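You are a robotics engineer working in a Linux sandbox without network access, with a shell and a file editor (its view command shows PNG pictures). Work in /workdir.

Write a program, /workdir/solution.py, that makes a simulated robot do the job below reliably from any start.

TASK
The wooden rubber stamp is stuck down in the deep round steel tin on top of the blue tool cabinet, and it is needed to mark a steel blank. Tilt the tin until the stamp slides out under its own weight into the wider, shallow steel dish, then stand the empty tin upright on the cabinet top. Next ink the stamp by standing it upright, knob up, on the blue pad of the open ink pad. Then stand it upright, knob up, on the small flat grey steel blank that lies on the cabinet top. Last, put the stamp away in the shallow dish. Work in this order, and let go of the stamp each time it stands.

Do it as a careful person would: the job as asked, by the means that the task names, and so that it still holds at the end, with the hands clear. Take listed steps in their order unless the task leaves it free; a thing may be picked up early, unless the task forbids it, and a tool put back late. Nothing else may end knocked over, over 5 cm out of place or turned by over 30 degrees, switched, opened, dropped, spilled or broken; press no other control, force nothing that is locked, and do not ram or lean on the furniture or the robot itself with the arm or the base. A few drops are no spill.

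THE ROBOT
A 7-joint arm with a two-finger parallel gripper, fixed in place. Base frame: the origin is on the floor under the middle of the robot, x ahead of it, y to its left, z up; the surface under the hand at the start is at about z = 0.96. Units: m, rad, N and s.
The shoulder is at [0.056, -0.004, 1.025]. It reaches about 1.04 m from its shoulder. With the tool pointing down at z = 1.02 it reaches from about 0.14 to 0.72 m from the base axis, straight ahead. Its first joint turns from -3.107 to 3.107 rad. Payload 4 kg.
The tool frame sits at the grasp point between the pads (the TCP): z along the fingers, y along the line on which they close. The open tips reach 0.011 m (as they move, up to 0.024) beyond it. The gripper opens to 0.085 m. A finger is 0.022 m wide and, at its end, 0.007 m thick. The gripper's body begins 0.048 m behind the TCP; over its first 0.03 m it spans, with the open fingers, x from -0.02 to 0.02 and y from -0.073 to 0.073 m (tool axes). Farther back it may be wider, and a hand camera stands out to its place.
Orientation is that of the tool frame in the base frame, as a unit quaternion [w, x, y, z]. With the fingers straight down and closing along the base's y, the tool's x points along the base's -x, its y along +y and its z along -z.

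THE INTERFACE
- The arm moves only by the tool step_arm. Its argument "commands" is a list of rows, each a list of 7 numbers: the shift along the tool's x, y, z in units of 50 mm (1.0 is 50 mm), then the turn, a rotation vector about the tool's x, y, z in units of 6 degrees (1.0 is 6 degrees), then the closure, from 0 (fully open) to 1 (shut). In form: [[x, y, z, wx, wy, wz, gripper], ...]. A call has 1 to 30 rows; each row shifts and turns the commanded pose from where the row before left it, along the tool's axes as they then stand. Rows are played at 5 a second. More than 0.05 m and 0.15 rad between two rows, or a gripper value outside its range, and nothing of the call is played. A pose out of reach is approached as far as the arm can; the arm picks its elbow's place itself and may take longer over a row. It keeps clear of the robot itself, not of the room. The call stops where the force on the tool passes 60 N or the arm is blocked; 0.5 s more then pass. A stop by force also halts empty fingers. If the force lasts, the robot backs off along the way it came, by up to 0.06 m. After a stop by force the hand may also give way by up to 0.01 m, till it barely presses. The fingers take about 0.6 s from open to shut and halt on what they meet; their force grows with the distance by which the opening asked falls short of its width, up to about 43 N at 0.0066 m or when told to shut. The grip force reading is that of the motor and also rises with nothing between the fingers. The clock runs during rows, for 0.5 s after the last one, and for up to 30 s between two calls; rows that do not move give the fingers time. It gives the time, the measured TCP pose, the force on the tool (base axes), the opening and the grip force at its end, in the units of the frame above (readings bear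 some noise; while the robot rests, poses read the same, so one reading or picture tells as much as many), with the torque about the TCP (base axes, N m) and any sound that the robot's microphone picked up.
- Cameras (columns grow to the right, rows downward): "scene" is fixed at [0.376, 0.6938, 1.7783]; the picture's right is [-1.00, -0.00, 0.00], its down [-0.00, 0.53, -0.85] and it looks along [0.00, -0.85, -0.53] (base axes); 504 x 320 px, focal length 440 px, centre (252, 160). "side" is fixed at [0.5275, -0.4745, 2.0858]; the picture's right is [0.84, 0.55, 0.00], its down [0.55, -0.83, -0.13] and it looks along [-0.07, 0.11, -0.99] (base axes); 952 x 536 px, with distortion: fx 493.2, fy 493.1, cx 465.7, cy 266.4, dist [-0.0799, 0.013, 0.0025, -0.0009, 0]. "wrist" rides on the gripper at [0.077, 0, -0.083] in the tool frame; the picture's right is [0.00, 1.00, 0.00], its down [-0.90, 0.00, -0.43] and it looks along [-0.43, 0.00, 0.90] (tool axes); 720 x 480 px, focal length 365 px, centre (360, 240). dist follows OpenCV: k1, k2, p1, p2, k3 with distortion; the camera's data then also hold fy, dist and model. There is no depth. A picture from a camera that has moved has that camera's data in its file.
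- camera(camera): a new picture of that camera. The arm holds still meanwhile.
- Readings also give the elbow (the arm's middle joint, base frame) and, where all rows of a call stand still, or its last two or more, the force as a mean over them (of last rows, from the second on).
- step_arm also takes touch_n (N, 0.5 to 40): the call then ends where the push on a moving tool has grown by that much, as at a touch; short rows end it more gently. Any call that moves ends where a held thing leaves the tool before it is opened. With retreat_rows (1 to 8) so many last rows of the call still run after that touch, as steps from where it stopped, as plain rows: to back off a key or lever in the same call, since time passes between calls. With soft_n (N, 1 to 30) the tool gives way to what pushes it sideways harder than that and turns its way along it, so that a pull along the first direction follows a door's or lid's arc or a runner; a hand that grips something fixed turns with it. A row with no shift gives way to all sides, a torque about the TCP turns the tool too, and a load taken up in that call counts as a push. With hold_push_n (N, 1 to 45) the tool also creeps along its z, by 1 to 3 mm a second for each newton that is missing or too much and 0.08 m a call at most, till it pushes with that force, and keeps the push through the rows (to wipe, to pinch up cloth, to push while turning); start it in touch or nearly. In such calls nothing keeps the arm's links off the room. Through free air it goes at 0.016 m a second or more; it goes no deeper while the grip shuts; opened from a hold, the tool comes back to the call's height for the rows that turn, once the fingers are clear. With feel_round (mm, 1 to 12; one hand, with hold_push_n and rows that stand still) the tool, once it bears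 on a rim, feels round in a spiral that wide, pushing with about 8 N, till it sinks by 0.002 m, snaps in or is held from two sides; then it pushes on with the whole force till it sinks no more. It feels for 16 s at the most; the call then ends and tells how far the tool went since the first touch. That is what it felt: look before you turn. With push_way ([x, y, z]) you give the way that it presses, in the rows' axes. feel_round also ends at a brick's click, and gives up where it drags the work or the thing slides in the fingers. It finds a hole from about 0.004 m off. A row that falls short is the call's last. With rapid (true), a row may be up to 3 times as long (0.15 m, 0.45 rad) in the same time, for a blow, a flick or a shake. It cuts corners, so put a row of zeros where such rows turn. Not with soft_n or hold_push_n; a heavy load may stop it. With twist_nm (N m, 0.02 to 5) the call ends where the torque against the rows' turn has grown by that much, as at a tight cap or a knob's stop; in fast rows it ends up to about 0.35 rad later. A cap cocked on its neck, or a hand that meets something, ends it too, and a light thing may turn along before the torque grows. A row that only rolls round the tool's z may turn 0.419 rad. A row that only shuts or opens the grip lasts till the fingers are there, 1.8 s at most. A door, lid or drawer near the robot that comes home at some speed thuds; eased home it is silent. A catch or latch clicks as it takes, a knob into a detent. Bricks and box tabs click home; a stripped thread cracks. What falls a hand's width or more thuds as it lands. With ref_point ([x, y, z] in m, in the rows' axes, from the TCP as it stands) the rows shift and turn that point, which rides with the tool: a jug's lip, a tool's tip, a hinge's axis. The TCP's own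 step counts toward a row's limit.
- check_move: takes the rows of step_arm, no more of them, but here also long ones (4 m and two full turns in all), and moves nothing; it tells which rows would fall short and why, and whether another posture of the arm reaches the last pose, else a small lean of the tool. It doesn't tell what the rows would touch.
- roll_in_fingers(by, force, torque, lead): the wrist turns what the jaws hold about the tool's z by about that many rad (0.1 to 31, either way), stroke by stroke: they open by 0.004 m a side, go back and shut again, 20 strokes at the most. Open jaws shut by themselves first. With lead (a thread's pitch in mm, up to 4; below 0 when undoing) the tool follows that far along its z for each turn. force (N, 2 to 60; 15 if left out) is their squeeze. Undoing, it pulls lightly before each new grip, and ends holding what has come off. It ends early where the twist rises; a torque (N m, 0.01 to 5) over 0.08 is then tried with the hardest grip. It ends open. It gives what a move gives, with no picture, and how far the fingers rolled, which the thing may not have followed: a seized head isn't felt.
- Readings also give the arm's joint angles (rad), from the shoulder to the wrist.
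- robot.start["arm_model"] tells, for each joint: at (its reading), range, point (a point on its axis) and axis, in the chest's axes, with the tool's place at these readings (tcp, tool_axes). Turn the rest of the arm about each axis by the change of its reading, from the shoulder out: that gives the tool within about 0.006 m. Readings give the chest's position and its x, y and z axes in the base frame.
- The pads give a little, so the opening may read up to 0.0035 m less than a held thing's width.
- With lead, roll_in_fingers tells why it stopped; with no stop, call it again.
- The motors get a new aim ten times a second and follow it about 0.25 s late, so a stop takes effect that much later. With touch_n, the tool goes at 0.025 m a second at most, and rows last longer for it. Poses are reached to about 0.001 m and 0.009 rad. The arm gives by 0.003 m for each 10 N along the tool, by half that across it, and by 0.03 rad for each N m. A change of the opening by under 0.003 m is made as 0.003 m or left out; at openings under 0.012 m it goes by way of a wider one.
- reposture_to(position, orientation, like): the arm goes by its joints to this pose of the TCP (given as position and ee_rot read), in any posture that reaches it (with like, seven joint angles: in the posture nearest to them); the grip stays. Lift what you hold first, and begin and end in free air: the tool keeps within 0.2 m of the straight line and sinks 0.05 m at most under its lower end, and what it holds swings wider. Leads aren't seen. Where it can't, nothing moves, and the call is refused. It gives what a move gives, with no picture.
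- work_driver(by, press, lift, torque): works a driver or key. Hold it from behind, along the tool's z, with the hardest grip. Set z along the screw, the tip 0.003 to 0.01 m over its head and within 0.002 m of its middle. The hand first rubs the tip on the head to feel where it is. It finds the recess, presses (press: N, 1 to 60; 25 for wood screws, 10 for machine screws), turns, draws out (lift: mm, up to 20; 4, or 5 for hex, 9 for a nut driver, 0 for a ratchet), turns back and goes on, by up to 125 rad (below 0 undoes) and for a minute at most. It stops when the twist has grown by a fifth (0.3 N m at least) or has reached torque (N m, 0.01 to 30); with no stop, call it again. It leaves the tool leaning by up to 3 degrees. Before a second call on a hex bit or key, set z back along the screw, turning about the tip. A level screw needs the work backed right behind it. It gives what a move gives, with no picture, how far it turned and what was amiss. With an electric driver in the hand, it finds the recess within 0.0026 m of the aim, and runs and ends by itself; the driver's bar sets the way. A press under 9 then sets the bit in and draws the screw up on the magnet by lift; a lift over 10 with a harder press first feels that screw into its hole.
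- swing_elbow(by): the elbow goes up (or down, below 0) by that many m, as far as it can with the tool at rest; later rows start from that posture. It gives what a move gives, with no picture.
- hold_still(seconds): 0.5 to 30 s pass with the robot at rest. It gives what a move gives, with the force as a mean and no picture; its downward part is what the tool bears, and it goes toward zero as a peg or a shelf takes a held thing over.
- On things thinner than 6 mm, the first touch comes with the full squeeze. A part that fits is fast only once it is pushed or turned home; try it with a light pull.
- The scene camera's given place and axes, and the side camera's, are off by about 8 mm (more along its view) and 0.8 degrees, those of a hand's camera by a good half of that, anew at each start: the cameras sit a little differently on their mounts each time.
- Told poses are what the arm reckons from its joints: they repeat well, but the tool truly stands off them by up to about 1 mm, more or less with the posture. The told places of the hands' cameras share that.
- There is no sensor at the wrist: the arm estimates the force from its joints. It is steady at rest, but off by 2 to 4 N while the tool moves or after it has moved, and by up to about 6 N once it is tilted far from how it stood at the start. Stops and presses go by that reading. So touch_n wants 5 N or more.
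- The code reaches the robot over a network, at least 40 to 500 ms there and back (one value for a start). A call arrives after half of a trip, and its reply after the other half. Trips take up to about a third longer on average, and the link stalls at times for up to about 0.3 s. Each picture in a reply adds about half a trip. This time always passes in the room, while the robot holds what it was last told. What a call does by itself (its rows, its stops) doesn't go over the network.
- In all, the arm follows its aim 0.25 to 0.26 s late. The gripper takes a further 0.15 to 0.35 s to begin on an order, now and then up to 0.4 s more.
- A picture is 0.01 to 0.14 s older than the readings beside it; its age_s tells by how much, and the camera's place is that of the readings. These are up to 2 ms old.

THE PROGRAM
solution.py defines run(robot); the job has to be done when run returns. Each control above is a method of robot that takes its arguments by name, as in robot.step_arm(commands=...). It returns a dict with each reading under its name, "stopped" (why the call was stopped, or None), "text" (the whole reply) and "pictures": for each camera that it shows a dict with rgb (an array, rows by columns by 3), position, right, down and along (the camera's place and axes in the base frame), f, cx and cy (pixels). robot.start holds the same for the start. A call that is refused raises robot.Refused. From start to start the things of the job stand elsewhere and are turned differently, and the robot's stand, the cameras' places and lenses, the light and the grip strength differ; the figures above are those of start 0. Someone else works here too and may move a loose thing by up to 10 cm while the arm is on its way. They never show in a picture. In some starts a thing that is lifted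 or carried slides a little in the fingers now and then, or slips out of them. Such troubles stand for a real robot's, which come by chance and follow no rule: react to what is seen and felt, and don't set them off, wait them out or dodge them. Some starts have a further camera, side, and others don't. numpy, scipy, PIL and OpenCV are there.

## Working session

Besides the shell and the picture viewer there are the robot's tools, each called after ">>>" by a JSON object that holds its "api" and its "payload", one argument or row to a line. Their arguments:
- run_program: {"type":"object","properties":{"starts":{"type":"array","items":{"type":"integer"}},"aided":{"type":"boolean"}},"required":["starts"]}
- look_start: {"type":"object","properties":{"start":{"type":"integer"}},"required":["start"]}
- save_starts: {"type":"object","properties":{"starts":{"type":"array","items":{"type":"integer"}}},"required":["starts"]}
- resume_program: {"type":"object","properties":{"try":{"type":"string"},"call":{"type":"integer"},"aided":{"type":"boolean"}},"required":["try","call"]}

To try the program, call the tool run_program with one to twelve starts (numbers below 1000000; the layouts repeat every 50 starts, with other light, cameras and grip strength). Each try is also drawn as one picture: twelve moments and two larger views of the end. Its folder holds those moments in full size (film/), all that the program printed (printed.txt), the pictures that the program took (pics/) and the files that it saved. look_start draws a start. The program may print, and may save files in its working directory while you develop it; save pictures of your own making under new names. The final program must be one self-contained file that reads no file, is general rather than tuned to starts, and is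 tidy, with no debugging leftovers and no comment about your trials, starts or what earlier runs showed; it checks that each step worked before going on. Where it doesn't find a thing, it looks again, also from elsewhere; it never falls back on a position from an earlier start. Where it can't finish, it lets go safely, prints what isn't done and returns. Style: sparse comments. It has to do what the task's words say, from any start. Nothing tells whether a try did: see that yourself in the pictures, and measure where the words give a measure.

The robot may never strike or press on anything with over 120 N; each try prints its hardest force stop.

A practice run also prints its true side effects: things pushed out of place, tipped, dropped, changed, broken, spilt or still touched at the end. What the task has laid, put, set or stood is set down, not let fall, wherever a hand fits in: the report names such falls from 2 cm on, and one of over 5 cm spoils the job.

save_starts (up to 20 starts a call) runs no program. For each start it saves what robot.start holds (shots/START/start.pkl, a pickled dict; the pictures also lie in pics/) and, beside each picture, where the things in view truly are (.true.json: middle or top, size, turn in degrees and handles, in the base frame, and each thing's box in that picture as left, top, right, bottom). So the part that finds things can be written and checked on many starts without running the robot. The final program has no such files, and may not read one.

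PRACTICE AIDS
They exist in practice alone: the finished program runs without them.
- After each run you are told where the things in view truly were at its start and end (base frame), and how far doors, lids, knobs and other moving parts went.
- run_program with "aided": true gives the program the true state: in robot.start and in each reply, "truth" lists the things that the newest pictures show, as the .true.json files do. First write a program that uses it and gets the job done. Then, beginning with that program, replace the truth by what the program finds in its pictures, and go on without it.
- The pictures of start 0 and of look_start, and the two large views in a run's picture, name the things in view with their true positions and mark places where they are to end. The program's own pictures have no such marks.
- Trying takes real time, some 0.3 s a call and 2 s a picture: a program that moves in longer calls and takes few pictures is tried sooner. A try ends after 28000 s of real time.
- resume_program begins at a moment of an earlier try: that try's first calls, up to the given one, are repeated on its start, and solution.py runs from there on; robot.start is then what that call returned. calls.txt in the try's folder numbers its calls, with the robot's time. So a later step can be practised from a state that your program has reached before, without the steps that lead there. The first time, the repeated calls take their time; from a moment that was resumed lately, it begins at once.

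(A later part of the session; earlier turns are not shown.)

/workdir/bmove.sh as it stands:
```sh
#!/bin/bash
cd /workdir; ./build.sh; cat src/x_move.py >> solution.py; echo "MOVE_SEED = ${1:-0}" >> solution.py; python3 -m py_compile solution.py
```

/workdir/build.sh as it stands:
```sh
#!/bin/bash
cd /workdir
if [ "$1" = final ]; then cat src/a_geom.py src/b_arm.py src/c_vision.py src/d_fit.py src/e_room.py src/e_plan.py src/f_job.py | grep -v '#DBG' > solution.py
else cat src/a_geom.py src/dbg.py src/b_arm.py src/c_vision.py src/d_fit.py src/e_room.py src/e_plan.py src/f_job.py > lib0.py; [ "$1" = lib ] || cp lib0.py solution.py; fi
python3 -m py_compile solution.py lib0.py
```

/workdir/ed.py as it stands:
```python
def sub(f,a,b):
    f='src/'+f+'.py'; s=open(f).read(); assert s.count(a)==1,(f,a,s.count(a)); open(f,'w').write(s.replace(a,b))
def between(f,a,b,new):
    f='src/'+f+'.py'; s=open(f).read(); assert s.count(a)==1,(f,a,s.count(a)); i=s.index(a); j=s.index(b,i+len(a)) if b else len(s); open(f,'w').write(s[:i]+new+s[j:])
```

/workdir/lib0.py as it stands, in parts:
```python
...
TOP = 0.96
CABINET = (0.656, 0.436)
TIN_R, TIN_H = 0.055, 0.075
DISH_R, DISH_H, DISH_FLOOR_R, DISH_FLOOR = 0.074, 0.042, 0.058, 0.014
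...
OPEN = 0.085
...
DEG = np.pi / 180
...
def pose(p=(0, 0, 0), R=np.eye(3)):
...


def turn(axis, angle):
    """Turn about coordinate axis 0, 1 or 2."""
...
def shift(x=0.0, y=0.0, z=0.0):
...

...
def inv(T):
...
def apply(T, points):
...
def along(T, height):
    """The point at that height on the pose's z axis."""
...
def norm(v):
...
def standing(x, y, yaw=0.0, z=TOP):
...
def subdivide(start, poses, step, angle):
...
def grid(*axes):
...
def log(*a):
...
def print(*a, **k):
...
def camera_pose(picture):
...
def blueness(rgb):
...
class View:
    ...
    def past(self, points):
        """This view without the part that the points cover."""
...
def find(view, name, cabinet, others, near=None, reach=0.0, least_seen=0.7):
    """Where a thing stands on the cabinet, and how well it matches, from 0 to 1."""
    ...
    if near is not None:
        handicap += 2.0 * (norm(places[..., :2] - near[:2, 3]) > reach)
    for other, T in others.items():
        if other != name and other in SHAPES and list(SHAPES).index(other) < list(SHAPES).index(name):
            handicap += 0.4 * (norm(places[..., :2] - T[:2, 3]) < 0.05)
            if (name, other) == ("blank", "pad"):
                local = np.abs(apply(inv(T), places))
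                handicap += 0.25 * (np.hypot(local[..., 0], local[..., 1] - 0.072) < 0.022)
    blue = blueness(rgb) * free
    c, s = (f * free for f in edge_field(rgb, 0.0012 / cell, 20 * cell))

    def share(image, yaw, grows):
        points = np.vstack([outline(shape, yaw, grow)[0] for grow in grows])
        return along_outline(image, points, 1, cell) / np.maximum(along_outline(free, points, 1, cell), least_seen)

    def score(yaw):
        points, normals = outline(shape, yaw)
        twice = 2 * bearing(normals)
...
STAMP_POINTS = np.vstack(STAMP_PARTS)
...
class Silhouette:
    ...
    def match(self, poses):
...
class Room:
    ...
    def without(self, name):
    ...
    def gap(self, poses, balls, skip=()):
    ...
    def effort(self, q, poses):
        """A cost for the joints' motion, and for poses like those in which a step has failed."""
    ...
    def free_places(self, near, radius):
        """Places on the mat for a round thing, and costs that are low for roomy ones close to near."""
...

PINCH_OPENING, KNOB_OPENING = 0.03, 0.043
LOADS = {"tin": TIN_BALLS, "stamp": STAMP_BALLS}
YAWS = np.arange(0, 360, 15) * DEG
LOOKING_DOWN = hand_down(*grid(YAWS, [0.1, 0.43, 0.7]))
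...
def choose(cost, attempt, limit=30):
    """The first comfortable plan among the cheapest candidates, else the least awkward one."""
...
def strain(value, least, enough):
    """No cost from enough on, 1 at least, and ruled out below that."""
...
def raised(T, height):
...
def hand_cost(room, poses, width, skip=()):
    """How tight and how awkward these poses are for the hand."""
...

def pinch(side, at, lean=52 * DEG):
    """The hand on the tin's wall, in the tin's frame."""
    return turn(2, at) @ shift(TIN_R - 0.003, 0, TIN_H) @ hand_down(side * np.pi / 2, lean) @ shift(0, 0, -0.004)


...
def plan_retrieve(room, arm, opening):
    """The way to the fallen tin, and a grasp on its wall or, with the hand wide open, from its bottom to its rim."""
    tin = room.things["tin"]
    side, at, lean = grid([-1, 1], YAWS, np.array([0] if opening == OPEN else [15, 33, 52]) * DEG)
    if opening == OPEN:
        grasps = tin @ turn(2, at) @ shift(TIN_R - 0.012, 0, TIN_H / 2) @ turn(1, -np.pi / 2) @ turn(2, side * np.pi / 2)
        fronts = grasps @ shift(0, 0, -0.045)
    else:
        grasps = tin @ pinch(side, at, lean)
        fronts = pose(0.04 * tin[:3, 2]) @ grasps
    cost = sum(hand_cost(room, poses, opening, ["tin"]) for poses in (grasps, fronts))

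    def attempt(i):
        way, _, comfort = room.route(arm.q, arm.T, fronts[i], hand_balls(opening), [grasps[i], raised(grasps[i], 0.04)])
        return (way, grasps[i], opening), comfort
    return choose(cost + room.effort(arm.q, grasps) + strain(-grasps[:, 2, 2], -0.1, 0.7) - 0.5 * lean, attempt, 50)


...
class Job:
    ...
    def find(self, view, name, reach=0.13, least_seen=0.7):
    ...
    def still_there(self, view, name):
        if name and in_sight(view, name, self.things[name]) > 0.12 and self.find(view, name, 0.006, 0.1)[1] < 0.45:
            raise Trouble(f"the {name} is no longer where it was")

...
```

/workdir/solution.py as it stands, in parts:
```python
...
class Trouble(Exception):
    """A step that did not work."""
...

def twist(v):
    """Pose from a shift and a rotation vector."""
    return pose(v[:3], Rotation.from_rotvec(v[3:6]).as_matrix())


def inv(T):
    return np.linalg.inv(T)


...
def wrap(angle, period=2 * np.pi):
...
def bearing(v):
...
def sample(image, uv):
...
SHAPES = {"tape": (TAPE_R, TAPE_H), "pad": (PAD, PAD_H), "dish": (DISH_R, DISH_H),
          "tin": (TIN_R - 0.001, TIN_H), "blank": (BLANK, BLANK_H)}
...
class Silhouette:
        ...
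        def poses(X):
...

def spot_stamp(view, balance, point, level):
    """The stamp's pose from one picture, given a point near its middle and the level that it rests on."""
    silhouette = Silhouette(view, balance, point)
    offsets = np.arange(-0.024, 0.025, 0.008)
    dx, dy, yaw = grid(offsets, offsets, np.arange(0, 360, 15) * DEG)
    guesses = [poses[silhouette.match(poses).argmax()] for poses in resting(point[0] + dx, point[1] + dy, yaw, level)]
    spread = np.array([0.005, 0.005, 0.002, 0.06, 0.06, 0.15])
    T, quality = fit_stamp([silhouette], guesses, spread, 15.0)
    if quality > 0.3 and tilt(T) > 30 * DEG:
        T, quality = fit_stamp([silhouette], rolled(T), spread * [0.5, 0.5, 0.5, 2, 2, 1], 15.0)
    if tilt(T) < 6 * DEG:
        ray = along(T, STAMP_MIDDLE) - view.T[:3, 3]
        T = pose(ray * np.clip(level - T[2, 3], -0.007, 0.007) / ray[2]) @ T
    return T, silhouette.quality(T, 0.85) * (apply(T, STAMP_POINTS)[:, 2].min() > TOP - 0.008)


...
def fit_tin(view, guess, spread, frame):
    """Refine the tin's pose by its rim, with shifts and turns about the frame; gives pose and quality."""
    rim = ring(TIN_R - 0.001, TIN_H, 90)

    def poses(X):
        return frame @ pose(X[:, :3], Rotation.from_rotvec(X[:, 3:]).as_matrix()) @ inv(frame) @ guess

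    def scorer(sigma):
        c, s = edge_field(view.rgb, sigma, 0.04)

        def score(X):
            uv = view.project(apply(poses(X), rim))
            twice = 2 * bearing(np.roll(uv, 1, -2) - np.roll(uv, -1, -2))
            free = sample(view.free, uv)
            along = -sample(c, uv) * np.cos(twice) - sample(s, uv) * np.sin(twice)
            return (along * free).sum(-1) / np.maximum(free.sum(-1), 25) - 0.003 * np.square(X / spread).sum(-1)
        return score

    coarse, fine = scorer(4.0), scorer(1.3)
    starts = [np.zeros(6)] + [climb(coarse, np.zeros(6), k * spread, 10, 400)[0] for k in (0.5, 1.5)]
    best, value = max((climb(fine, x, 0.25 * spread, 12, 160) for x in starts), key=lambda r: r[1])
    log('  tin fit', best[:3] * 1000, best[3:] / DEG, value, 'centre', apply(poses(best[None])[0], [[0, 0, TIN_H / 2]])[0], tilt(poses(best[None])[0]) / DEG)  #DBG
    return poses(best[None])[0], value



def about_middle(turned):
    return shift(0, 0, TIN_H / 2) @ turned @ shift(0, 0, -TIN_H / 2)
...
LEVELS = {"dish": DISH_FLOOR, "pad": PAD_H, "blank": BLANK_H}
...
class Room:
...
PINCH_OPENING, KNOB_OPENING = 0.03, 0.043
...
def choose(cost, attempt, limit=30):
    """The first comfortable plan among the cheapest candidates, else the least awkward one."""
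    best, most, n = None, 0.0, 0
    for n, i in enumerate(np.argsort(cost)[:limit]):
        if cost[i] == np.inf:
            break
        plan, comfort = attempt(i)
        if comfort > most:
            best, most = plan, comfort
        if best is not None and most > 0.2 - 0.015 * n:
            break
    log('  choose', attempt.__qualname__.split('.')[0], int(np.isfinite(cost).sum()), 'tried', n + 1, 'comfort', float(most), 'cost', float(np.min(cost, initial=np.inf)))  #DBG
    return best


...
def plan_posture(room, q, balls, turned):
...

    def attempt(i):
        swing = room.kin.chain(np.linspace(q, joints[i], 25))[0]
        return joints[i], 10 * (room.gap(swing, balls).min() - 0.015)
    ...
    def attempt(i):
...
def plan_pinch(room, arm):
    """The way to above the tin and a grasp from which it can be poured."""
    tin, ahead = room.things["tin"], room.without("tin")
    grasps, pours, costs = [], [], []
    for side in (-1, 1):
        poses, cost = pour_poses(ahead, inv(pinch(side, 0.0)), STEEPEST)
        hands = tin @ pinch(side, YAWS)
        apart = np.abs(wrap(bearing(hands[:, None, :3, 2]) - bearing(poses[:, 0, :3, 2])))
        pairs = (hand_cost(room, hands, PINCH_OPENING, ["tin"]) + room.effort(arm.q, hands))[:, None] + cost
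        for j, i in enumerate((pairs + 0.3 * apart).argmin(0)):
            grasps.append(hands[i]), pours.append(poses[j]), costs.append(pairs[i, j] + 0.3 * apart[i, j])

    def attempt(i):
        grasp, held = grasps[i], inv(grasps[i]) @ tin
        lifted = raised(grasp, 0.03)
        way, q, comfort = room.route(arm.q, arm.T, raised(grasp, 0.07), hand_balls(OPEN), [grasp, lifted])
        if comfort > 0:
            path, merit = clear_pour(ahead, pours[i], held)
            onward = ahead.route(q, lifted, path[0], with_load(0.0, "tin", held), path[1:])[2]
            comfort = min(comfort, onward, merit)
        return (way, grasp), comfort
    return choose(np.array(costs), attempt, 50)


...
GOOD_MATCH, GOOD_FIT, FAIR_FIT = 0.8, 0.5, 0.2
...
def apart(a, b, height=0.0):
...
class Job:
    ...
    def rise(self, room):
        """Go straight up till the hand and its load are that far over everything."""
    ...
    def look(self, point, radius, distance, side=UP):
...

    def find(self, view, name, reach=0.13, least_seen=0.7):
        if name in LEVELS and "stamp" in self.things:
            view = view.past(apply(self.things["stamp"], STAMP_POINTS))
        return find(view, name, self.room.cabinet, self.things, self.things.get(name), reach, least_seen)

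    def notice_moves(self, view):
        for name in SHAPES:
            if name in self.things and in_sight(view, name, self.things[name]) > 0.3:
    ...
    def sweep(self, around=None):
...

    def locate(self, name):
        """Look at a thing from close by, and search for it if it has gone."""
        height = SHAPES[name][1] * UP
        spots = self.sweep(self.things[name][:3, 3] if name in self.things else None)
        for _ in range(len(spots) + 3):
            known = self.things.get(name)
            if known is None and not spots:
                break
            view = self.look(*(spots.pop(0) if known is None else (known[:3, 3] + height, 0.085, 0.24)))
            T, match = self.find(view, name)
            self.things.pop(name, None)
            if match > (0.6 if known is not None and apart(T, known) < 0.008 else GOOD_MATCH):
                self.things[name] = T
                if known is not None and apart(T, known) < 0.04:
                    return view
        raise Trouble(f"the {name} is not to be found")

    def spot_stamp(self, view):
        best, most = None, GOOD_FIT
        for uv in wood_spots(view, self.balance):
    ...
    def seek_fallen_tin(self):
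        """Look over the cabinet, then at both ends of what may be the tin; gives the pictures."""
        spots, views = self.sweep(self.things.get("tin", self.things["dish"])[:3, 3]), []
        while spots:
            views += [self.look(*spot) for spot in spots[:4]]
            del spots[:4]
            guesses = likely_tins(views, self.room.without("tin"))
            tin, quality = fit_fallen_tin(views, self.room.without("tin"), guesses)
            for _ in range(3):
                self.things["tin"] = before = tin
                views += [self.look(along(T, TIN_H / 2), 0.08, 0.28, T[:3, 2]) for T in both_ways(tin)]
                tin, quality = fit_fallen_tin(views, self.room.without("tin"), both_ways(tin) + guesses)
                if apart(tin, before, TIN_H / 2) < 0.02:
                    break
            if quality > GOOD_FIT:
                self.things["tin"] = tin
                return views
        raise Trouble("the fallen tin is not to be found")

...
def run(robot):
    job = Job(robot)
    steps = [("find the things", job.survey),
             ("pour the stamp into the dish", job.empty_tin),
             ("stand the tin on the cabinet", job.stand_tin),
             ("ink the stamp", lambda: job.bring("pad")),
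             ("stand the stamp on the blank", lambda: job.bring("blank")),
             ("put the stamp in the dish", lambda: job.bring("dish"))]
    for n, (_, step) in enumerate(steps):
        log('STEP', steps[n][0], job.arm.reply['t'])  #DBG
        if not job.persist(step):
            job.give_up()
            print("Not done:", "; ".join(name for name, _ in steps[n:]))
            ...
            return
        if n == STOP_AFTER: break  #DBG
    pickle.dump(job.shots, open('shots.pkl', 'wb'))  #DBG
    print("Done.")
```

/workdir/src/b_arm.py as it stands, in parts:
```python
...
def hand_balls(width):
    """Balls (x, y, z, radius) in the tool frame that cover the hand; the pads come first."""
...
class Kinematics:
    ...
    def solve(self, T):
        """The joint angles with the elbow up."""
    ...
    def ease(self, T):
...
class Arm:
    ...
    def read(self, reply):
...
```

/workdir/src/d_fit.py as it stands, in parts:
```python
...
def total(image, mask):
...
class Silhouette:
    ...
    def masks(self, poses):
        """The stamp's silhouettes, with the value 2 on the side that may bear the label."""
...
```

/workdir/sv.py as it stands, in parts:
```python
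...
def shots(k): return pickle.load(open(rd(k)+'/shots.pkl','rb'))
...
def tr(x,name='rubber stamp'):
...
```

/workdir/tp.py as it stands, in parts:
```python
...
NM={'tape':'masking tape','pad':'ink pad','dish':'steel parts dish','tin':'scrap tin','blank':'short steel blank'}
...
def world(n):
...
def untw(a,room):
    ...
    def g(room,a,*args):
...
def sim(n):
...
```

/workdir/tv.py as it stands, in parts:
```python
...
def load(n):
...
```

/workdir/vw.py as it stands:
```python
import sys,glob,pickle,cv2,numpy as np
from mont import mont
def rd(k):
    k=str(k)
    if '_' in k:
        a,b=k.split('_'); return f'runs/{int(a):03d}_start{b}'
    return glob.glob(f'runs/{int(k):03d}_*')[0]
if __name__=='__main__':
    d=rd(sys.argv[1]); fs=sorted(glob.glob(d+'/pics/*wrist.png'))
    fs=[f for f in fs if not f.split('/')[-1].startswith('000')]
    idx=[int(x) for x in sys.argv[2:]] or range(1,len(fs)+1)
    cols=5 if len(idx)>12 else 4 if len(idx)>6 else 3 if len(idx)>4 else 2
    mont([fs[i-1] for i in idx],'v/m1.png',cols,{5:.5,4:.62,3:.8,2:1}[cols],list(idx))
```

View /workdir/v/m1.png

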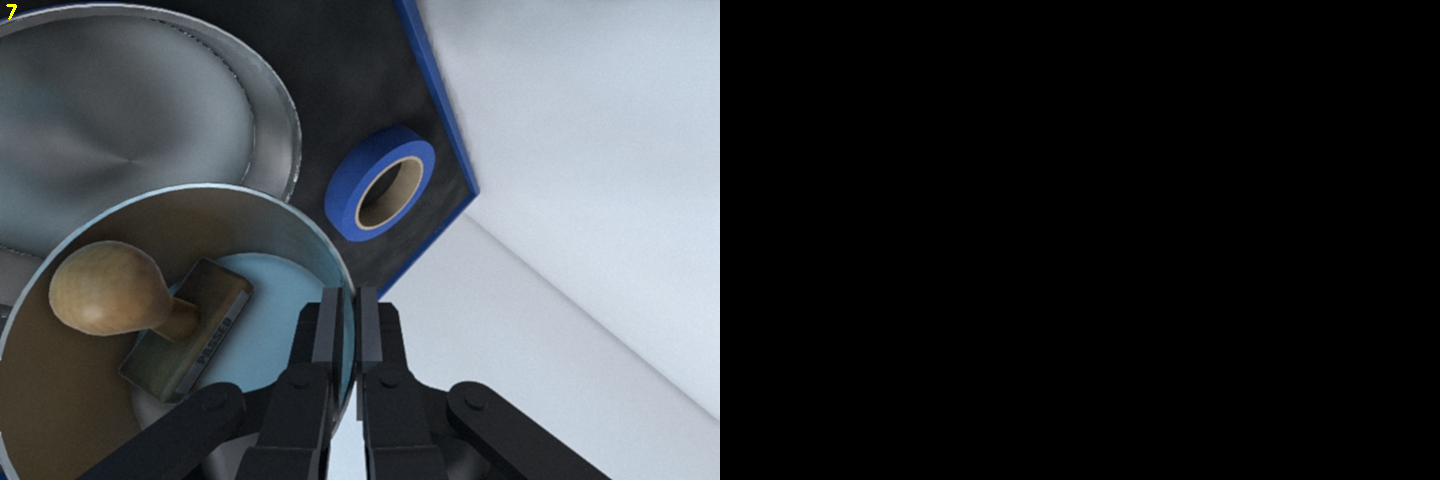

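```bash
cd /workdir && python3 - <<'E'
import glob,re,collections,numpy as np
D=collections.defaultdict(list)
for f in sorted(glob.glob('runs/02[12]_*/log.txt')+glob.glob('runs/01[3-6]_*/log.txt')):
    L=open(f).read().split('\n')
    for i in range(3,len(L)-1):
        if L[i].startswith('  find') and L[i-1].startswith('  stamp fit') and L[i-2].startswith('picture') and 'w 0.085' not in L[i-3] and L[i-3].startswith('  move'):
            D[L[i].split()[1]].append((float(L[i].split()[-1]),f[5:-8],L[i-2].split()[1],L[i+1][:2]))
for k,v in D.items(): v.sort(); print(k,len(v),np.median([x[0] for x in v]),v[:12])
E
```

```text
pad 48 0.909 [(0.0, '022_start223', '20', '!!'), (0.4, '021_start213', '20', '!!'), (0.521, '013_start16', '22', '!!'), (0.535, '021_start213', '23', '  '), (0.542, '021_start215', '23', '  '), (0.554, '013_start15', '23', '  '), (0.643, '016_start47', '18', '  '), (0.658, '013_start16', '25', '  '), (0.686, '022_start223', '25', '  '), (0.713, '021_start200', '23', '  '), (0.725, '015_start30', '18', '  '), (0.749, '016_start44', '18', '  ')]
blank 65 0.983 [(0.326, '022_start225', '46', '!!'), (0.444, '022_start228', '27', '!!'), (0.921, '022_start220', '50', '  '), (0.941, '021_start218', '23', '  '), (0.944, '016_start43', '23', '  '), (0.964, '022_start229', '32', '  '), (0.968, '016_start40', '42', '  '), (0.97, '016_start64', '24', '  '), (0.971, '015_start32', '25', '  '), (0.971, '016_start36', '22', '  '), (0.971, '022_start219', '41', '  '), (0.973, '016_start46', '23', '  ')]
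dish 76 0.981 [(0.049, '022_start225', '54', '!!'), (0.058, '022_start227', '42', '!!'), (0.109, '022_start223', '35', '!!'), (0.449, '022_start229', '41', '!!'), (0.963, '016_start76', '31', '  '), (0.967, '014_start49', '31', '  '), (0.971, '021_start216', '39', '  '), (0.972, '022_start220', '29', '  '), (0.975, '013_start13', '33', '  '), (0.975, '015_start34', '28', '  '), (0.975, '021_start209', '33', '  '), (0.976, '013_start16', '35', '  ')]
```

```bash
cd /workdir && export OMP_NUM_THREADS=1 && cat > t43.py <<'E'
import sys,lib0
from lib0 import *
from vw import rd
lib0.log=lambda *a:None
ims=[]
for k,i,p,yaw in (('21_213',20,(0.377,-0.461),8),('21_215',23,None,None),('13_15',23,None,None),('16_47',18,None,None)):
    d=rd(k); pic,mount,told,width,load,held,_,bal=pickle.load(open(d+'/shots.pkl','rb'))[i-1]
    hand=camera_pose(pic)@inv(told); v=View(pic,hand@mount,hand,width).past(apply(hand@held,STAMP_POINTS))
    im=(v.rgb*(0.4+0.6*v.free[...,None])).astype(np.uint8)
    b=(blueness(v.rgb)*255).astype(np.uint8)
    ims.append(np.vstack([im[...,::-1],np.dstack([b]*3)]))
cv2.imwrite('v/m1.png',cv2.resize(np.hstack(ims),None,fx=.5,fy=.5,interpolation=cv2.INTER_AREA))
E
python3 t43.py
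```

```text
(no output)
```

View /workdir/v/m1.png

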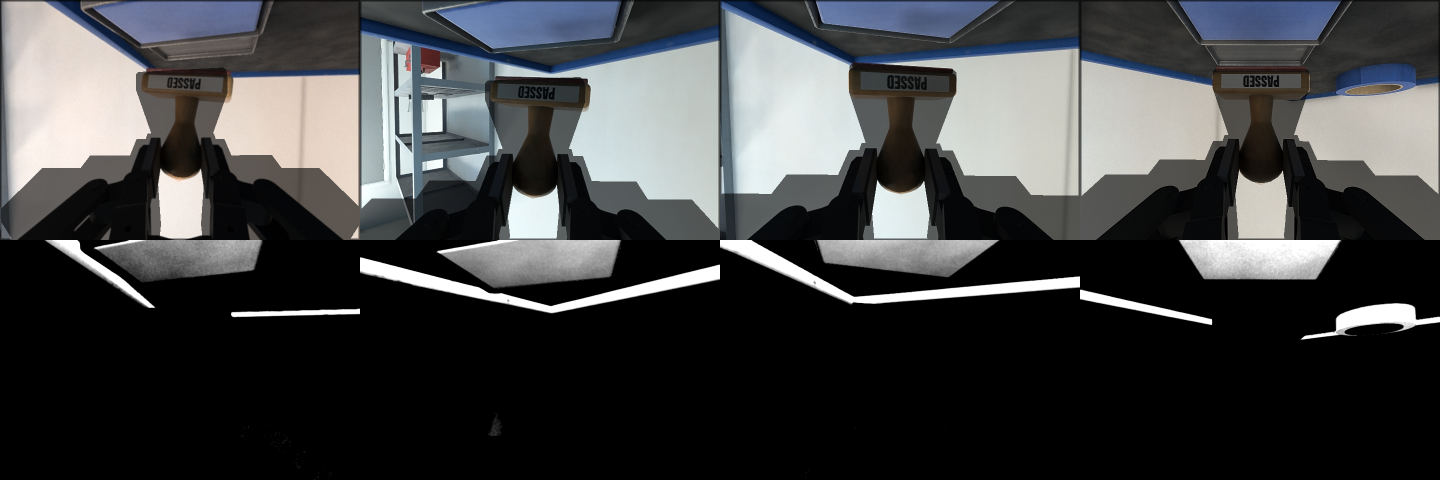

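```bash
cd /workdir && export OMP_NUM_THREADS=1 && python3 - <<'E'
from ed import *
sub('c_vision','''    blue = blueness(rgb) * free
    c, s = (f''','''    sheen = 3.0 if name == "pad" and near is not None and reach < 0.01 else 1.0  # it pales when seen from low down
    blue = np.minimum(sheen * blueness(rgb), 1) * free
    c, s = (f''')
E
./build.sh lib; cat > t44.py <<'E'
import sys,lib0,glob,re,ast
from lib0 import *
lib0.log=lambda *a:None
def one(f):
    L=open(f).read().split('\n'); out=[]
    try: shots=pickle.load(open(f[:-7]+'shots.pkl','rb'))
    except: return out
    rng=np.random.default_rng(0)
    m=[re.match(r'cabinet (\[.*\]) (\S+)',l) for l in L if l.startswith('cabinet')][-1]; cab=standing(*ast.literal_eval(m.group(1)),float(m.group(2))*DEG)
    for i in range(3,len(L)-1):
        if L[i].startswith('  find') and L[i-1].startswith('  stamp fit') and L[i-2].startswith('picture') and 'w 0.085' not in L[i-3] and L[i-3].startswith('  move'):
            name=L[i].split()[1]
            good=[re.match(r'  find \w+ (\[.*\]) (\S+) (\S+)',l) for l in L[:i] if l.startswith('  find '+name)]
            good=[g for g in good if float(g.group(3))>0.9][-1]
            T=standing(*ast.literal_eval(good.group(1)),float(good.group(2))*DEG)
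            if 'DISPLACE '+name in '\n'.join(L[i-12:i]): continue
            pic,mount,told,width,load,held,_,bal=shots[int(L[i-2].split()[1])-1]
            hand=camera_pose(pic)@inv(told); v=View(pic,hand@mount,hand,width).past(apply(hand@held,STAMP_POINTS))
            r=[find(v,name,cab,{},T,0.006,0.1)[1]]
            for d in (0.015,0.025,0.05):
                a=rng.uniform(0,7); r.append(find(v,name,cab,{},shift(d*np.cos(a),d*np.sin(a))@T,0.006,0.1)[1])
            out.append((name,r))
    return out
if __name__=='__main__':
    from multiprocessing import Pool
    with Pool(2) as P: R=sum(P.map(one,sorted(glob.glob('runs/02[12]_*/log.txt')+glob.glob('runs/01[56]_*/log.txt'))),[])
    for name in ('pad','blank','dish'):
        A=np.array([r for n,r in R if n==name]); print(name,len(A),'true',np.sort(A[:,0])[:8].round(2),*[np.percentile(A[:,k],[50,80,100]).round(2) for k in (1,2,3)])
E
python3 t44.py
```

```text
pad 29 true [0.84 0.91 0.93 0.96 0.98 0.98 0.98 0.99] [0.64 0.75 1.05] [0.53 0.68 1.01] [0.21 0.31 0.68]
blank 41 true [0.92 0.93 0.94 0.96 0.96 0.96 0.96 0.96] [0.6  0.7  0.83] [0.36 0.49 0.82] [0.28 0.45 0.7 ]
dish 45 true [0.95 0.96 0.97 0.97 0.97 0.97 0.97 0.98] [0.53 0.63 0.83] [0.35 0.44 0.58] [0.1  0.16 0.27]
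```

```bash
cd /workdir && export OMP_NUM_THREADS=1 && python3 - <<'E'
from ed import *
sub('f_job','self.find(view, name, 0.006, 0.1)[1] < 0.45','self.find(view, name, 0.006, 0.1)[1] < 0.72')
E
./build.sh lib; cat t41.py | head -40; grep -E 'fallen tin|choose plan_retr|!!|^cabinet' runs/020_start114/log.txt | cut -c1-200 | head -12; grep -E "find (dish|tape)" runs/020_start114/log.txt | awk '$NF>0.93' | tail -4; grep '^picture' runs/020_start114/log.txt | tail -1
```

```text
from sv import *
import sys
from tab import truth
from multiprocessing import Pool
NM={'tape':'masking tape','pad':'ink pad','dish':'steel parts dish','blank':'short steel blank'}
def one(k):
    L=[]; lib0.log=lambda *a:L.append(a)
    run,n=k.split('_'); S=shots(k); st=pickle.load(open(f'shots/{int(n)%50}/start.pkl','rb')); a=Arm(type('R',(),{'start':st})); Tr=truth(int(n)%50)
    c=Tr['tool cabinet top']; cab=standing(*c['top'][:2],c['yaw']*DEG); room=Room(a.kin,cab)
    for kk,v in NM.items():
        t=next((tr(x,v) for x in S[::-1] if tr(x,v)),None)
        if t:
            T=standing(*t['centre'][:2],t['yaw']*DEG); room.things[kk]=T@shift(0,-0.036,0) if kk=='pad' else T
    views=[V(x) for x in S[-(3 if run=='17' else 6):]]
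    T,q=fit_fallen_tin(views,room,likely_tins(views,room)); T,q=fit_fallen_tin(views,room,both_ways(T))
    out=f'{k} {L[-1][1]}'
    room.things['tin']=T
    qq=plan_posture(room,a.q,hand_balls(OPEN),LOOKING_DOWN); a.q=qq; a.T=a.kin.chain(qq)[0]
    for rnd in range(2):
        for op in (PINCH_OPENING,OPEN):
            p=plan_retrieve(room,a,op); out+=f' | {op} n{L[-1][2]} c{L[-1][6]:.2f}'
            if p is not None: break
        if p is None: break
        way,g,op=p; a.q=a.kin.follow(a.q,[*way,g,raised(g,.03)])[-1]; a.T=a.kin.chain(a.q)[0]
        held=inv(g)@room.things.pop('tin'); out+=f' hand {tilt(g@turn(0,np.pi))/DEG:.0f}'
        p=plan_set_down(room,a,'tin',held,op,*(lying_goals(room) if op==OPEN else tin_goals(room,T[:3,3]))); out+=f' set n{L[-1][2]} c{L[-1][6]:.2f}'
        if op!=OPEN or p is None: break
        room.things['tin']=p[1]@held; a.q=qq; a.T=a.kin.chain(qq)[0]
    return out
ks=['18_114','17_103','17_141','17_148','19_141','17_105']
ks0=['18_'+n for n in '100 101 103 105 114 121 126 134'.split()]+['17_'+n for n in '100 101 103 105 108 114 121 126 134 141 148'.split()]
with Pool(2) as p:
    for r in p.imap(one,ks): print(r)
cabinet [0.474, -0.42] -90.6
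!! the tin has slipped out of the fingers
  fallen tin (0.76, [0.638, -0.57, 1.035], 15, -53) (0.43, [0.387, -0.446, 1.035], 98, 166) (0.42, [0.384, -0.463, 1.028], 98, 166) (0.41, [0.382, -0.462, 1.032], 82, -14)
  fallen tin (0.8, [0.638, -0.57, 1.034], 15, -53) (0.8, [0.638, -0.57, 1.034], 15, -53) (0.42, [0.384, -0.463, 1.028], 98, 166) (0.41, [0.382, -0.462, 1.032], 82, -14)
  choose plan_retrieve 0 tried 1 comfort 0.0 cost inf
  choose plan_retrieve 0 tried 1 comfort 0.0 cost inf
  choose plan_retrieve 0 tried 1 comfort 0.0 cost inf
  choose plan_retrieve 0 tried 1 comfort 0.0 cost inf
!! there is no way to grip the fallen tin
  fallen tin (0.75, [0.638, -0.571, 1.032], 14, -56) (0.75, [0.638, -0.571, 1.032], 15, -56) (0.75, [0.638, -0.571, 1.032], 14, -56) (0.42, [0.651, -0.586, 1.033], 49, 124)
  fallen tin (0.8, [0.638, -0.57, 1.033], 15, -55) (0.8, [0.638, -0.57, 1.033], 15, -55) (0.8, [0.638, -0.57, 1.033], 15, -55) (0.8, [0.638, -0.57, 1.033], 15, -55)
  choose plan_retrieve 0 tried 1 comfort 0.0 cost inf
  find dish [0.581, -0.489] 0.0 0.97
  find tape [0.639, -0.659] 0.0 0.936
  find dish [0.58, -0.49] 0.0 0.977
  find dish [0.58, -0.49] 0.0 0.977
picture 39 ('p tin', [0.638, -0.571, 1.034], -8.0, 15, None) ('stamp', [0.589, -0.464, 0.99], -21.0, 89, [[0.597, -0.444, 0.99]])
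```

```bash
cd /workdir && export OMP_NUM_THREADS=1 && cat > t45.py <<'E'
from tp import *
a,room,view=world(14); untw(a,room)
room.things['dish']=standing(0.58,-0.49); room.things['tape']=standing(0.639,-0.659)
tin=pose([0.638,-0.57,1.034])@turn(2,-54*DEG)@turn(1,15*DEG)@shift(0,0,-TIN_H/2); room.things['tin']=tin
print(room.cabinet[:3,3], 'wall x', room.cabinet[0,3]+.218)
for lean in (15,33,52,60,68,75):
    side,at=grid([-1,1],YAWS); g=tin@pinch(side,at,lean*DEG); f=pose(0.04*tin[:3,2])@g
    e=np.minimum.reduce([a.kin.ease(p) for p in (g,f,raised(g,.05),raised(f,.05))])
    e0=np.minimum.reduce([a.kin.ease(p) for p in (g,f)])
    gp=room.gap(g,hand_balls(.03),['tin'])
    i=e0.argmax(); print(lean,'ease',e.max().round(2),e0.max().round(2),'gap',gp[i].round(3),a.kin.solve(g[i]).round(2), (e>0.03).sum(),((e>0.03)&(gp>0.004)).sum())
E
python3 t45.py
```

```text
[ 0.476 -0.42   0.96 ] wall x 0.694
15 ease -0.2 -0.2 gap -0.132 [-0.7   1.23 -0.    0.    0.24  2.14 -1.41] 0 0
33 ease -0.2 -0.2 gap -0.183 [-0.6   1.26 -0.    0.    0.57  2.09 -1.34] 0 0
52 ease -0.2 0.22 gap 0.062 [-0.81  0.84 -0.    0.69  0.09  0.98 -0.16] 0 0
60 ease 0.42 0.61 gap 0.064 [-0.81  0.74 -0.    0.97  0.16  0.65 -0.22] 7 5
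68 ease 0.69 0.82 gap 0.011 [-0.89  0.7  -0.    1.16 -0.89  0.58  0.97] 10 7
75 ease 0.8 0.8 gap 0.064 [-0.65  0.69 -0.    1.27  1.22  0.54 -1.4 ] 13 9
```

```bash
cd /workdir && export OMP_NUM_THREADS=1 OPENBLAS_NUM_THREADS=1 && python3 - <<'E'
from ed import *
sub('e_plan','[15, 33, 52])','[15, 33, 52, 60])')
sub('e_plan','''    return choose(cost + room.effort(arm.q, grasps) + strain(-grasps[:, 2, 2], -0.1, 0.7) - 0.5 * lean, attempt, 50)''','''    return choose(cost + room.effort(arm.q, grasps), attempt, 50)''')
sub('e_plan','''    cost = sum(hand_cost(room, poses, opening, ["tin"]) for poses in (grasps, fronts))
''','''    cost = sum(hand_cost(room, poses, opening, ["tin"]) for poses in (grasps, fronts))
    cost += strain(-grasps[:, 2, 2], -0.1, 0.7) + np.maximum(0.5 * (PINCH_LEAN - lean), 4 * (lean - PINCH_LEAN))
''')
sub('e_plan','def pinch(side, at, lean=52 * DEG):','def pinch(side, at, lean=PINCH_LEAN):')
sub('e_plan','PINCH_OPENING, KNOB_OPENING = 0.03, 0.043\n','PINCH_OPENING, KNOB_OPENING = 0.03, 0.043\nPINCH_LEAN = 52 * DEG\n')
E
./build.sh lib; python3 t41.py 2>&1 | cut -c1-200
cat > t46.py <<'E'
import tp
from tp import *
w0=tp.world
def run(job):
    n,name,seed=job; rng=np.random.default_rng(seed*100+n); info=[]
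    def world(n):
        a,room,view=w0(n); T=room.things[name]
        r={'tin':TIN_R,'dish':DISH_R,'pad':0.06,'blank':0.045}[name]
        places,costs=room.without(name).free_places(T[:3,3],r-0.012)
        d=norm(places[:,:2]-T[:2,3]); ok=np.flatnonzero(np.isfinite(costs)&(d>0.04)&(d<0.1))
        if len(ok):
            p=places[rng.choice(ok)]; room.things[name]=shift(*(p-T[:3,3])[:2])@T; info.append(p[:2].round(2).tolist())
        return a,room,view
    tp.world=world
    o=tp.sim(n)
    return name,info,o
if __name__=='__main__':
    from multiprocessing import Pool
    jobs=[(n,name,1) for name in ('tin','dish','pad','blank') for n in range(50)]
    with Pool(2) as P:
        for name,info,o in P.imap(run,jobs):
            if 'FAIL' in o: print(name,info,o[:3],o[-90:],flush=True)
E
time python3 t46.py
```

```text
18_114 (0.79, [0.646, -0.572, 1.023], 47, -55) | 0.03 n0 c0.00 | 0.085 n9 c0.50 hand 47 set n199 c0.30 | 0.03 n36 c0.27 hand 40 set n306 c0.40
17_103 (0.61, [0.681, -0.416, 1.022], 50, -27) | 0.03 n0 c0.00 | 0.085 n12 c0.51 hand 41 set n220 c0.29 | 0.03 n34 c0.18 hand 56 set n366 c0.36
17_141 (0.63, [0.7, 0.137, 1.016], 89, -28) | 0.03 n0 c0.00 | 0.085 n7 c0.21 hand 60 set n151 c0.42 | 0.03 n51 c0.21 hand 38 set n343 c0.47
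17_148 (0.62, [0.501, -0.572, 1.016], 89, -48) | 0.03 n0 c0.00 | 0.085 n0 c0.00
19_141 (0.74, [0.569, -0.106, 1.015], 91, -21) | 0.03 n0 c0.00 | 0.085 n6 c0.21 hand 15 set n151 c0.31 | 0.03 n38 c0.21 hand 56 set n371 c0.34
17_105 (0.61, [0.409, -0.52, 1.019], 90, -148) | 0.03 n28 c0.47 hand 40 set n261 c0.48
real	3m7.818s
user	6m4.001s
sys	0m6.759s
```

```bash
cd /workdir && export OMP_NUM_THREADS=1 && cat > t45.py <<'E'
from tp import *
from sv import shots,tr
a,room,view=world(48); untw(a,room)
S=shots('17_148')
for kk,v in NM.items():
    t=next((tr(x,v) for x in S[::-1] if tr(x,v)),None); print(kk,t and (t['centre'],t['tilt']))
    if t and kk!='tin':
        T=standing(*t['centre'][:2],t['yaw']*DEG); room.things[kk]=T@shift(0,-0.036,0) if kk=='pad' else T
tin=pose([0.501,-0.572,1.016])@turn(2,-48*DEG)@turn(1,89*DEG)@shift(0,0,-TIN_H/2); room.things['tin']=tin
print(room.cabinet[:3,3])
side,at=grid([-1,1],YAWS)
g=tin @ turn(2, at) @ shift(TIN_R - 0.012, 0, TIN_H / 2) @ turn(1, -np.pi / 2) @ turn(2, side * np.pi / 2); f=g@shift(0,0,-.045)
for i in np.flatnonzero(g[:,2,2]<-0.2): print(side[i],round(at[i]/DEG),[a.kin.ease(p).round(2) for p in (g[i],f[i],raised(f[i],.05))],room.gap(g[i],hand_balls(OPEN),['tin']).round(3))
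E
python3 t45.py
```

```text
tape ([0.257, -0.75, 0.972], 0)
pad ([0.129, -0.586, 0.968], 0)
dish ([0.299, -0.504, 0.981], 0)
tin ([0.5, -0.573, 1.015], 90)
blank ([0.33, -0.283, 0.964], 0)
[ 0.216 -0.598  0.96 ]
-1 105 [np.float64(-0.2), np.float64(-0.2), np.float64(-0.2)] -0.126
-1 120 [np.float64(-0.2), np.float64(-0.2), np.float64(-0.2)] -0.112
-1 135 [np.float64(-0.2), np.float64(-0.2), np.float64(-0.2)] -0.056
-1 150 [np.float64(-0.2), np.float64(-0.2), np.float64(-0.2)] -0.029
-1 165 [np.float64(-0.2), np.float64(-0.2), np.float64(-0.2)] -0.028
-1 180 [np.float64(-0.2), np.float64(-0.2), np.float64(-0.2)] -0.026
-1 195 [np.float64(-0.2), np.float64(-0.2), np.float64(-0.2)] -0.025
-1 210 [np.float64(-0.2), np.float64(-0.2), np.float64(-0.2)] -0.025
-1 225 [np.float64(-0.2), np.float64(-0.2), np.float64(-0.2)] -0.024
-1 240 [np.float64(-0.2), np.float64(-0.2), np.float64(-0.2)] -0.023
-1 255 [np.float64(-0.2), np.float64(-0.2), np.float64(-0.2)] -0.023
1 105 [np.float64(-0.2), np.float64(-0.2), np.float64(-0.2)] -0.126
1 120 [np.float64(-0.2), np.float64(-0.2), np.float64(-0.2)] -0.112
1 135 [np.float64(-0.2), np.float64(-0.2), np.float64(-0.2)] -0.056
1 150 [np.float64(-0.2), np.float64(-0.2), np.float64(-0.2)] -0.029
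1 165 [np.float64(-0.2), np.float64(-0.2), np.float64(-0.2)] -0.028
1 180 [np.float64(-0.2), np.float64(-0.2), np.float64(-0.2)] -0.026
1 195 [np.float64(-0.2), np.float64(-0.2), np.float64(-0.2)] -0.025
1 210 [np.float64(-0.2), np.float64(-0.2), np.float64(-0.2)] -0.025
1 225 [np.float64(-0.2), np.float64(-0.2), np.float64(-0.2)] -0.024
1 240 [np.float64(-0.2), np.float64(-0.2), np.float64(-0.2)] -0.023
1 255 [np.float64(-0.2), np.float64(-0.2), np.float64(-0.2)] -0.023
```

```bash
cd /workdir && export OMP_NUM_THREADS=1 OPENBLAS_NUM_THREADS=1 && cat > t47.py <<'E'
import tp
from tp import *
REC=[]
f0=tp.plan_set_down
def f(room,a,name,held,*args):
    p=f0(room,a,name,held,*args)
    if p is not None and name=='stamp':
        P=along(subdivide(a.T,p[0],0.01,0.05)@held,0.035)
        loc=np.abs(apply(inv(room.cabinet),P))[:,:2]
        REC.append((len(P),(norm(P[:,:2]-room.things['tin'][:2,3])<0.055).sum(),((np.array(CABINET)/2-loc).min(-1)<0.03).sum(),(norm(P[:,:2]-room.things['tape'][:2,3])<0.055).sum() if 'tape' in room.things else 0,P[:,2].max()-TOP-.035))
    return p
tp.plan_set_down=f
def run(n):
    REC.clear(); tp.sim(n); return list(REC)
if __name__=='__main__':
    from multiprocessing import Pool
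    with Pool(2) as P: R=np.array(sum(P.map(run,range(50)),[]))
    print(len(R),R.sum(0),(R[:,1:4]>0).sum(0),np.percentile(R[:,4],[10,50,90,100]))
E
python3 t47.py
```

```text
154 [6.8970000e+03 9.0000000e+00 1.0000000e+00 0.0000000e+00 9.6243847e+00] [1 1 0] [0.05267198 0.06378293 0.06747335 0.18416915]
```

```bash
cd /workdir && python3 - <<'E'
from ed import *
between('f_job','    def locate(self, name):','    def spot_stamp','''    def locate(self, name):
        """Look at a thing from close by, and search for it if it has gone."""
        known = self.things.get(name)
        spots = self.sweep(None if known is None else known[:3, 3])
        for _ in range(len(spots) + 3):
            if known is None and not spots:
                break
            view = self.look(*(spots.pop(0) if known is None else (along(known, SHAPES[name][1]), 0.085, 0.24)))
            before = None if known is None else self.things[name]
            T, match = find(self.past_stamp(view, name), name, self.room.cabinet, self.things, before, 0.13)
            moved = np.inf if known is None else apart(T, known)
            known = T if match > (0.6 if moved < 0.008 else GOOD_MATCH) else None
            if known is not None:
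                self.things[name] = known
                if moved < 0.04:
                    return view
        raise Trouble(f"the {name} is not to be found")

''')
sub('f_job','''    def find(self, view, name, reach=0.13, least_seen=0.7):
        if name in LEVELS and "stamp" in self.things:
            view = view.past(apply(self.things["stamp"], STAMP_POINTS))
        return find(view, name, self.room.cabinet, self.things, self.things.get(name), reach, least_seen)
''','''    def find(self, view, name, reach=0.13, least_seen=0.7):
        """Find a thing within reach of where it was last seen, or anywhere if reach is None."""
        if name in LEVELS and "stamp" in self.things:
            view = view.past(apply(self.things["stamp"], STAMP_POINTS))
        near = None if reach is None else self.things[name]
        return find(view, name, self.room.cabinet, self.things, near, reach, least_seen)
''')
sub('f_job','''            before = None if known is None else self.things[name]
            T, match = find(self.past_stamp(view, name), name, self.room.cabinet, self.things, before, 0.13)
''','''            T, match = self.find(view, name, None if known is None else 0.13)
''')
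sub('f_job','''    print("Done.")''','''    job.rise(0.17)
    print("Done.")''')
sub('d_fit','''            along = -sample(c, uv) * np.cos(twice) - sample(s, uv) * np.sin(twice)
            return (along * free)''','''            agreed = -sample(c, uv) * np.cos(twice) - sample(s, uv) * np.sin(twice)
            return (agreed * free)''')
sub('d_fit','''    return poses(best[None])[0], value



def about''','''    return poses(best[None])[0], value


def about''')
E
./build.sh final; python3 -m pyflakes solution.py 2>&1 | head; python3 -m pycodestyle --max-line-length=120 solution.py 2>&1 | head; awk 'length>120{print FILENAME": "FNR": "$0}' solution.py; wc -l solution.py; python3 - <<'E'
import re,ast
s=open('/workdir/solution.py').read(); t=ast.parse(s)
names=set()
for n in ast.walk(t):
    if isinstance(n,(ast.FunctionDef,ast.ClassDef)): names.add(n.name)
for n in t.body:
    if isinstance(n,ast.Assign):
        for m in ast.walk(n.targets[0]):
            if isinstance(m,ast.Name): names.add(m.id)
for n in ast.walk(t):
    if isinstance(n,ast.Attribute) and isinstance(n.ctx,ast.Store): names.add(n.attr)
print([n for n in names if len(re.findall(r'\b'+n+r'\b',s))<2])
for f in ast.walk(t):
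    if isinstance(f,ast.FunctionDef):
        st={m.id for m in ast.walk(f) if isinstance(m,ast.Name) and isinstance(m.ctx,ast.Store)}|{a.arg for a in f.args.args}
        ld={m.id for m in ast.walk(f) if isinstance(m,ast.Name) and isinstance(m.ctx,ast.Load)}
        top={n.name for n in t.body if isinstance(n,ast.FunctionDef)}
        if st-ld-{'_','self'}: print('unused',f.name,st-ld-{'_','self'})
        if st&top: print('shadow',f.name,st&top)
E
```

```text
python3.13: No module named pyflakes
python3.13: No module named pycodestyle
solution.py: 613:             return sum(s.match(poses(X)) for s in silhouettes) - stiffness * (2 * np.log1p(np.square(X / spread) / 2)).sum(-1)
solution.py: 690:     lines = [(facing, floor, inside & (share < 1)), (facing, rim, front | (up > TIN_H)), (facing, foot, front | (up < 0))]
solution.py: 698:     """A function that tells how well edges, other than the dish's and those of blue things, follow the tin's contours."""
solution.py: 978:     """Easy joint angles, with the tool over the cabinet and turned in one of the given ways, and a clear swing there."""
solution.py: 1092:         grasps = tin @ turn(2, at) @ shift(TIN_R - 0.012, 0, TIN_H / 2) @ turn(1, -np.pi / 2) @ turn(2, side * np.pi / 2)
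1655 solution.py
['run', 'twist']
shadow plan_pinch {'apart'}
shadow plan_pick {'total'}
```

```bash
cd /workdir && python3 - <<'E'
from ed import *
between('a_geom','def twist(v):','def inv(T)','')
sub('f_job','''        known = self.things.get(name)
        spots = self.sweep(None if known is None else known[:3, 3])
        for _ in range(len(spots) + 3):
            if known is None and not spots:
                break
            view = self.look(*(spots.pop(0) if known is None else (along(known, SHAPES''','''        known = self.things[name]
        spots = self.sweep(known[:3, 3])
        for _ in range(len(spots) + 3):
            if known is None and not spots:
                break
            view = self.look(*(spots.pop(0) if known is None else (along(known, SHAPES''')
sub('f_job','self.things.get("tin", self.things["dish"])[:3, 3]','self.things["tin"][:3, 3]')
sub('d_fit','''            return sum(s.match(poses(X)) for s in silhouettes) - stiffness * (2 * np.log1p(np.square(X / spread) / 2)).sum(-1)''','''            change = 2 * np.log1p(np.square(X / spread) / 2).sum(-1)
            return sum(s.match(poses(X)) for s in silhouettes) - stiffness * change''')
sub('d_fit','''    lines = [(facing, floor, inside & (share < 1)), (facing, rim, front | (up > TIN_H)), (facing, foot, front | (up < 0))]''','''    lines = [(facing, floor, inside & (share < 1)), (facing, rim, front | (up > TIN_H)),
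             (facing, foot, front | (up < 0))]''')
sub('d_fit','''A function that tells how well edges, other than the dish's and those of blue things, follow the tin's contours.''','''A score for how well edges, other than those of the dish and of blue things, follow the tin's contours.''')
sub('e_plan','''Easy joint angles, with the tool over the cabinet and turned in one of the given ways, and a clear swing there.''','''Easy joint angles within a clear swing, with the tool over the cabinet and turned in one of the given ways.''')
sub('e_plan','''        grasps = tin @ turn(2, at) @ shift(TIN_R - 0.012, 0, TIN_H / 2) @ turn(1, -np.pi / 2) @ turn(2, side * np.pi / 2)''','''        across = shift(TIN_R - 0.012, 0, TIN_H / 2) @ turn(1, -np.pi / 2) @ turn(2, side * np.pi / 2)
        grasps = tin @ turn(2, at) @ across''')
between('e_plan','        apart = np.abs(wrap(','    def attempt(i):\n        grasp, held = grasps[i]','''        swing = np.abs(wrap(bearing(hands[:, None, :3, 2]) - bearing(poses[:, 0, :3, 2])))
        gripping = hand_cost(room, hands, PINCH_OPENING, ["tin"]) + room.effort(arm.q, hands)
        pairs = gripping[:, None] + cost + 0.3 * swing
        grasps.extend(hands[pairs.argmin(0)])
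        pours.extend(poses)
        costs.extend(pairs.min(0))

''')
s=open('src/d_fit.py').read().replace('total(','masked_sum('); open('src/d_fit.py','w').write(s)
sub('d_fit','''        return np.array([masked_sum(self.evidence, m) - min(masked_sum(self.evidence, m & 2), 0) for m in self.masks(poses)])''','''        return np.array([masked_sum(self.evidence, mask) - min(masked_sum(self.evidence, mask & 2), 0)
                         for mask in self.masks(poses)])''')
sub('d_fit','''        return masked_sum(self.evidence * self.free, wood) / max(masked_sum(self.free, wood), least_seen * wood.sum(), 1)''','''        seen = max(masked_sum(self.free, wood), least_seen * wood.sum(), 1)
        return masked_sum(self.evidence * self.free, wood) / seen''')
sub('e_plan','    best, most, n = None, 0.0, 0\n','    best, most = None, 0.0\n    n = 0  #DBG\n')
E
grep -n 'twist' src/*.py | grep -v untwist; ./build.sh final;  awk 'length>120{print FILENAME": "FNR": "$0}' solution.py; ./build.sh; OMP_NUM_THREADS=1 python3 tp.py > tp0.txt; diff <(sed 's/ [0-9]*s$//' tp0.txt) <(sed 's/ [0-9]*s$//' tpB.txt) | wc -l; ./bmove.sh 2
```

```text
0
```

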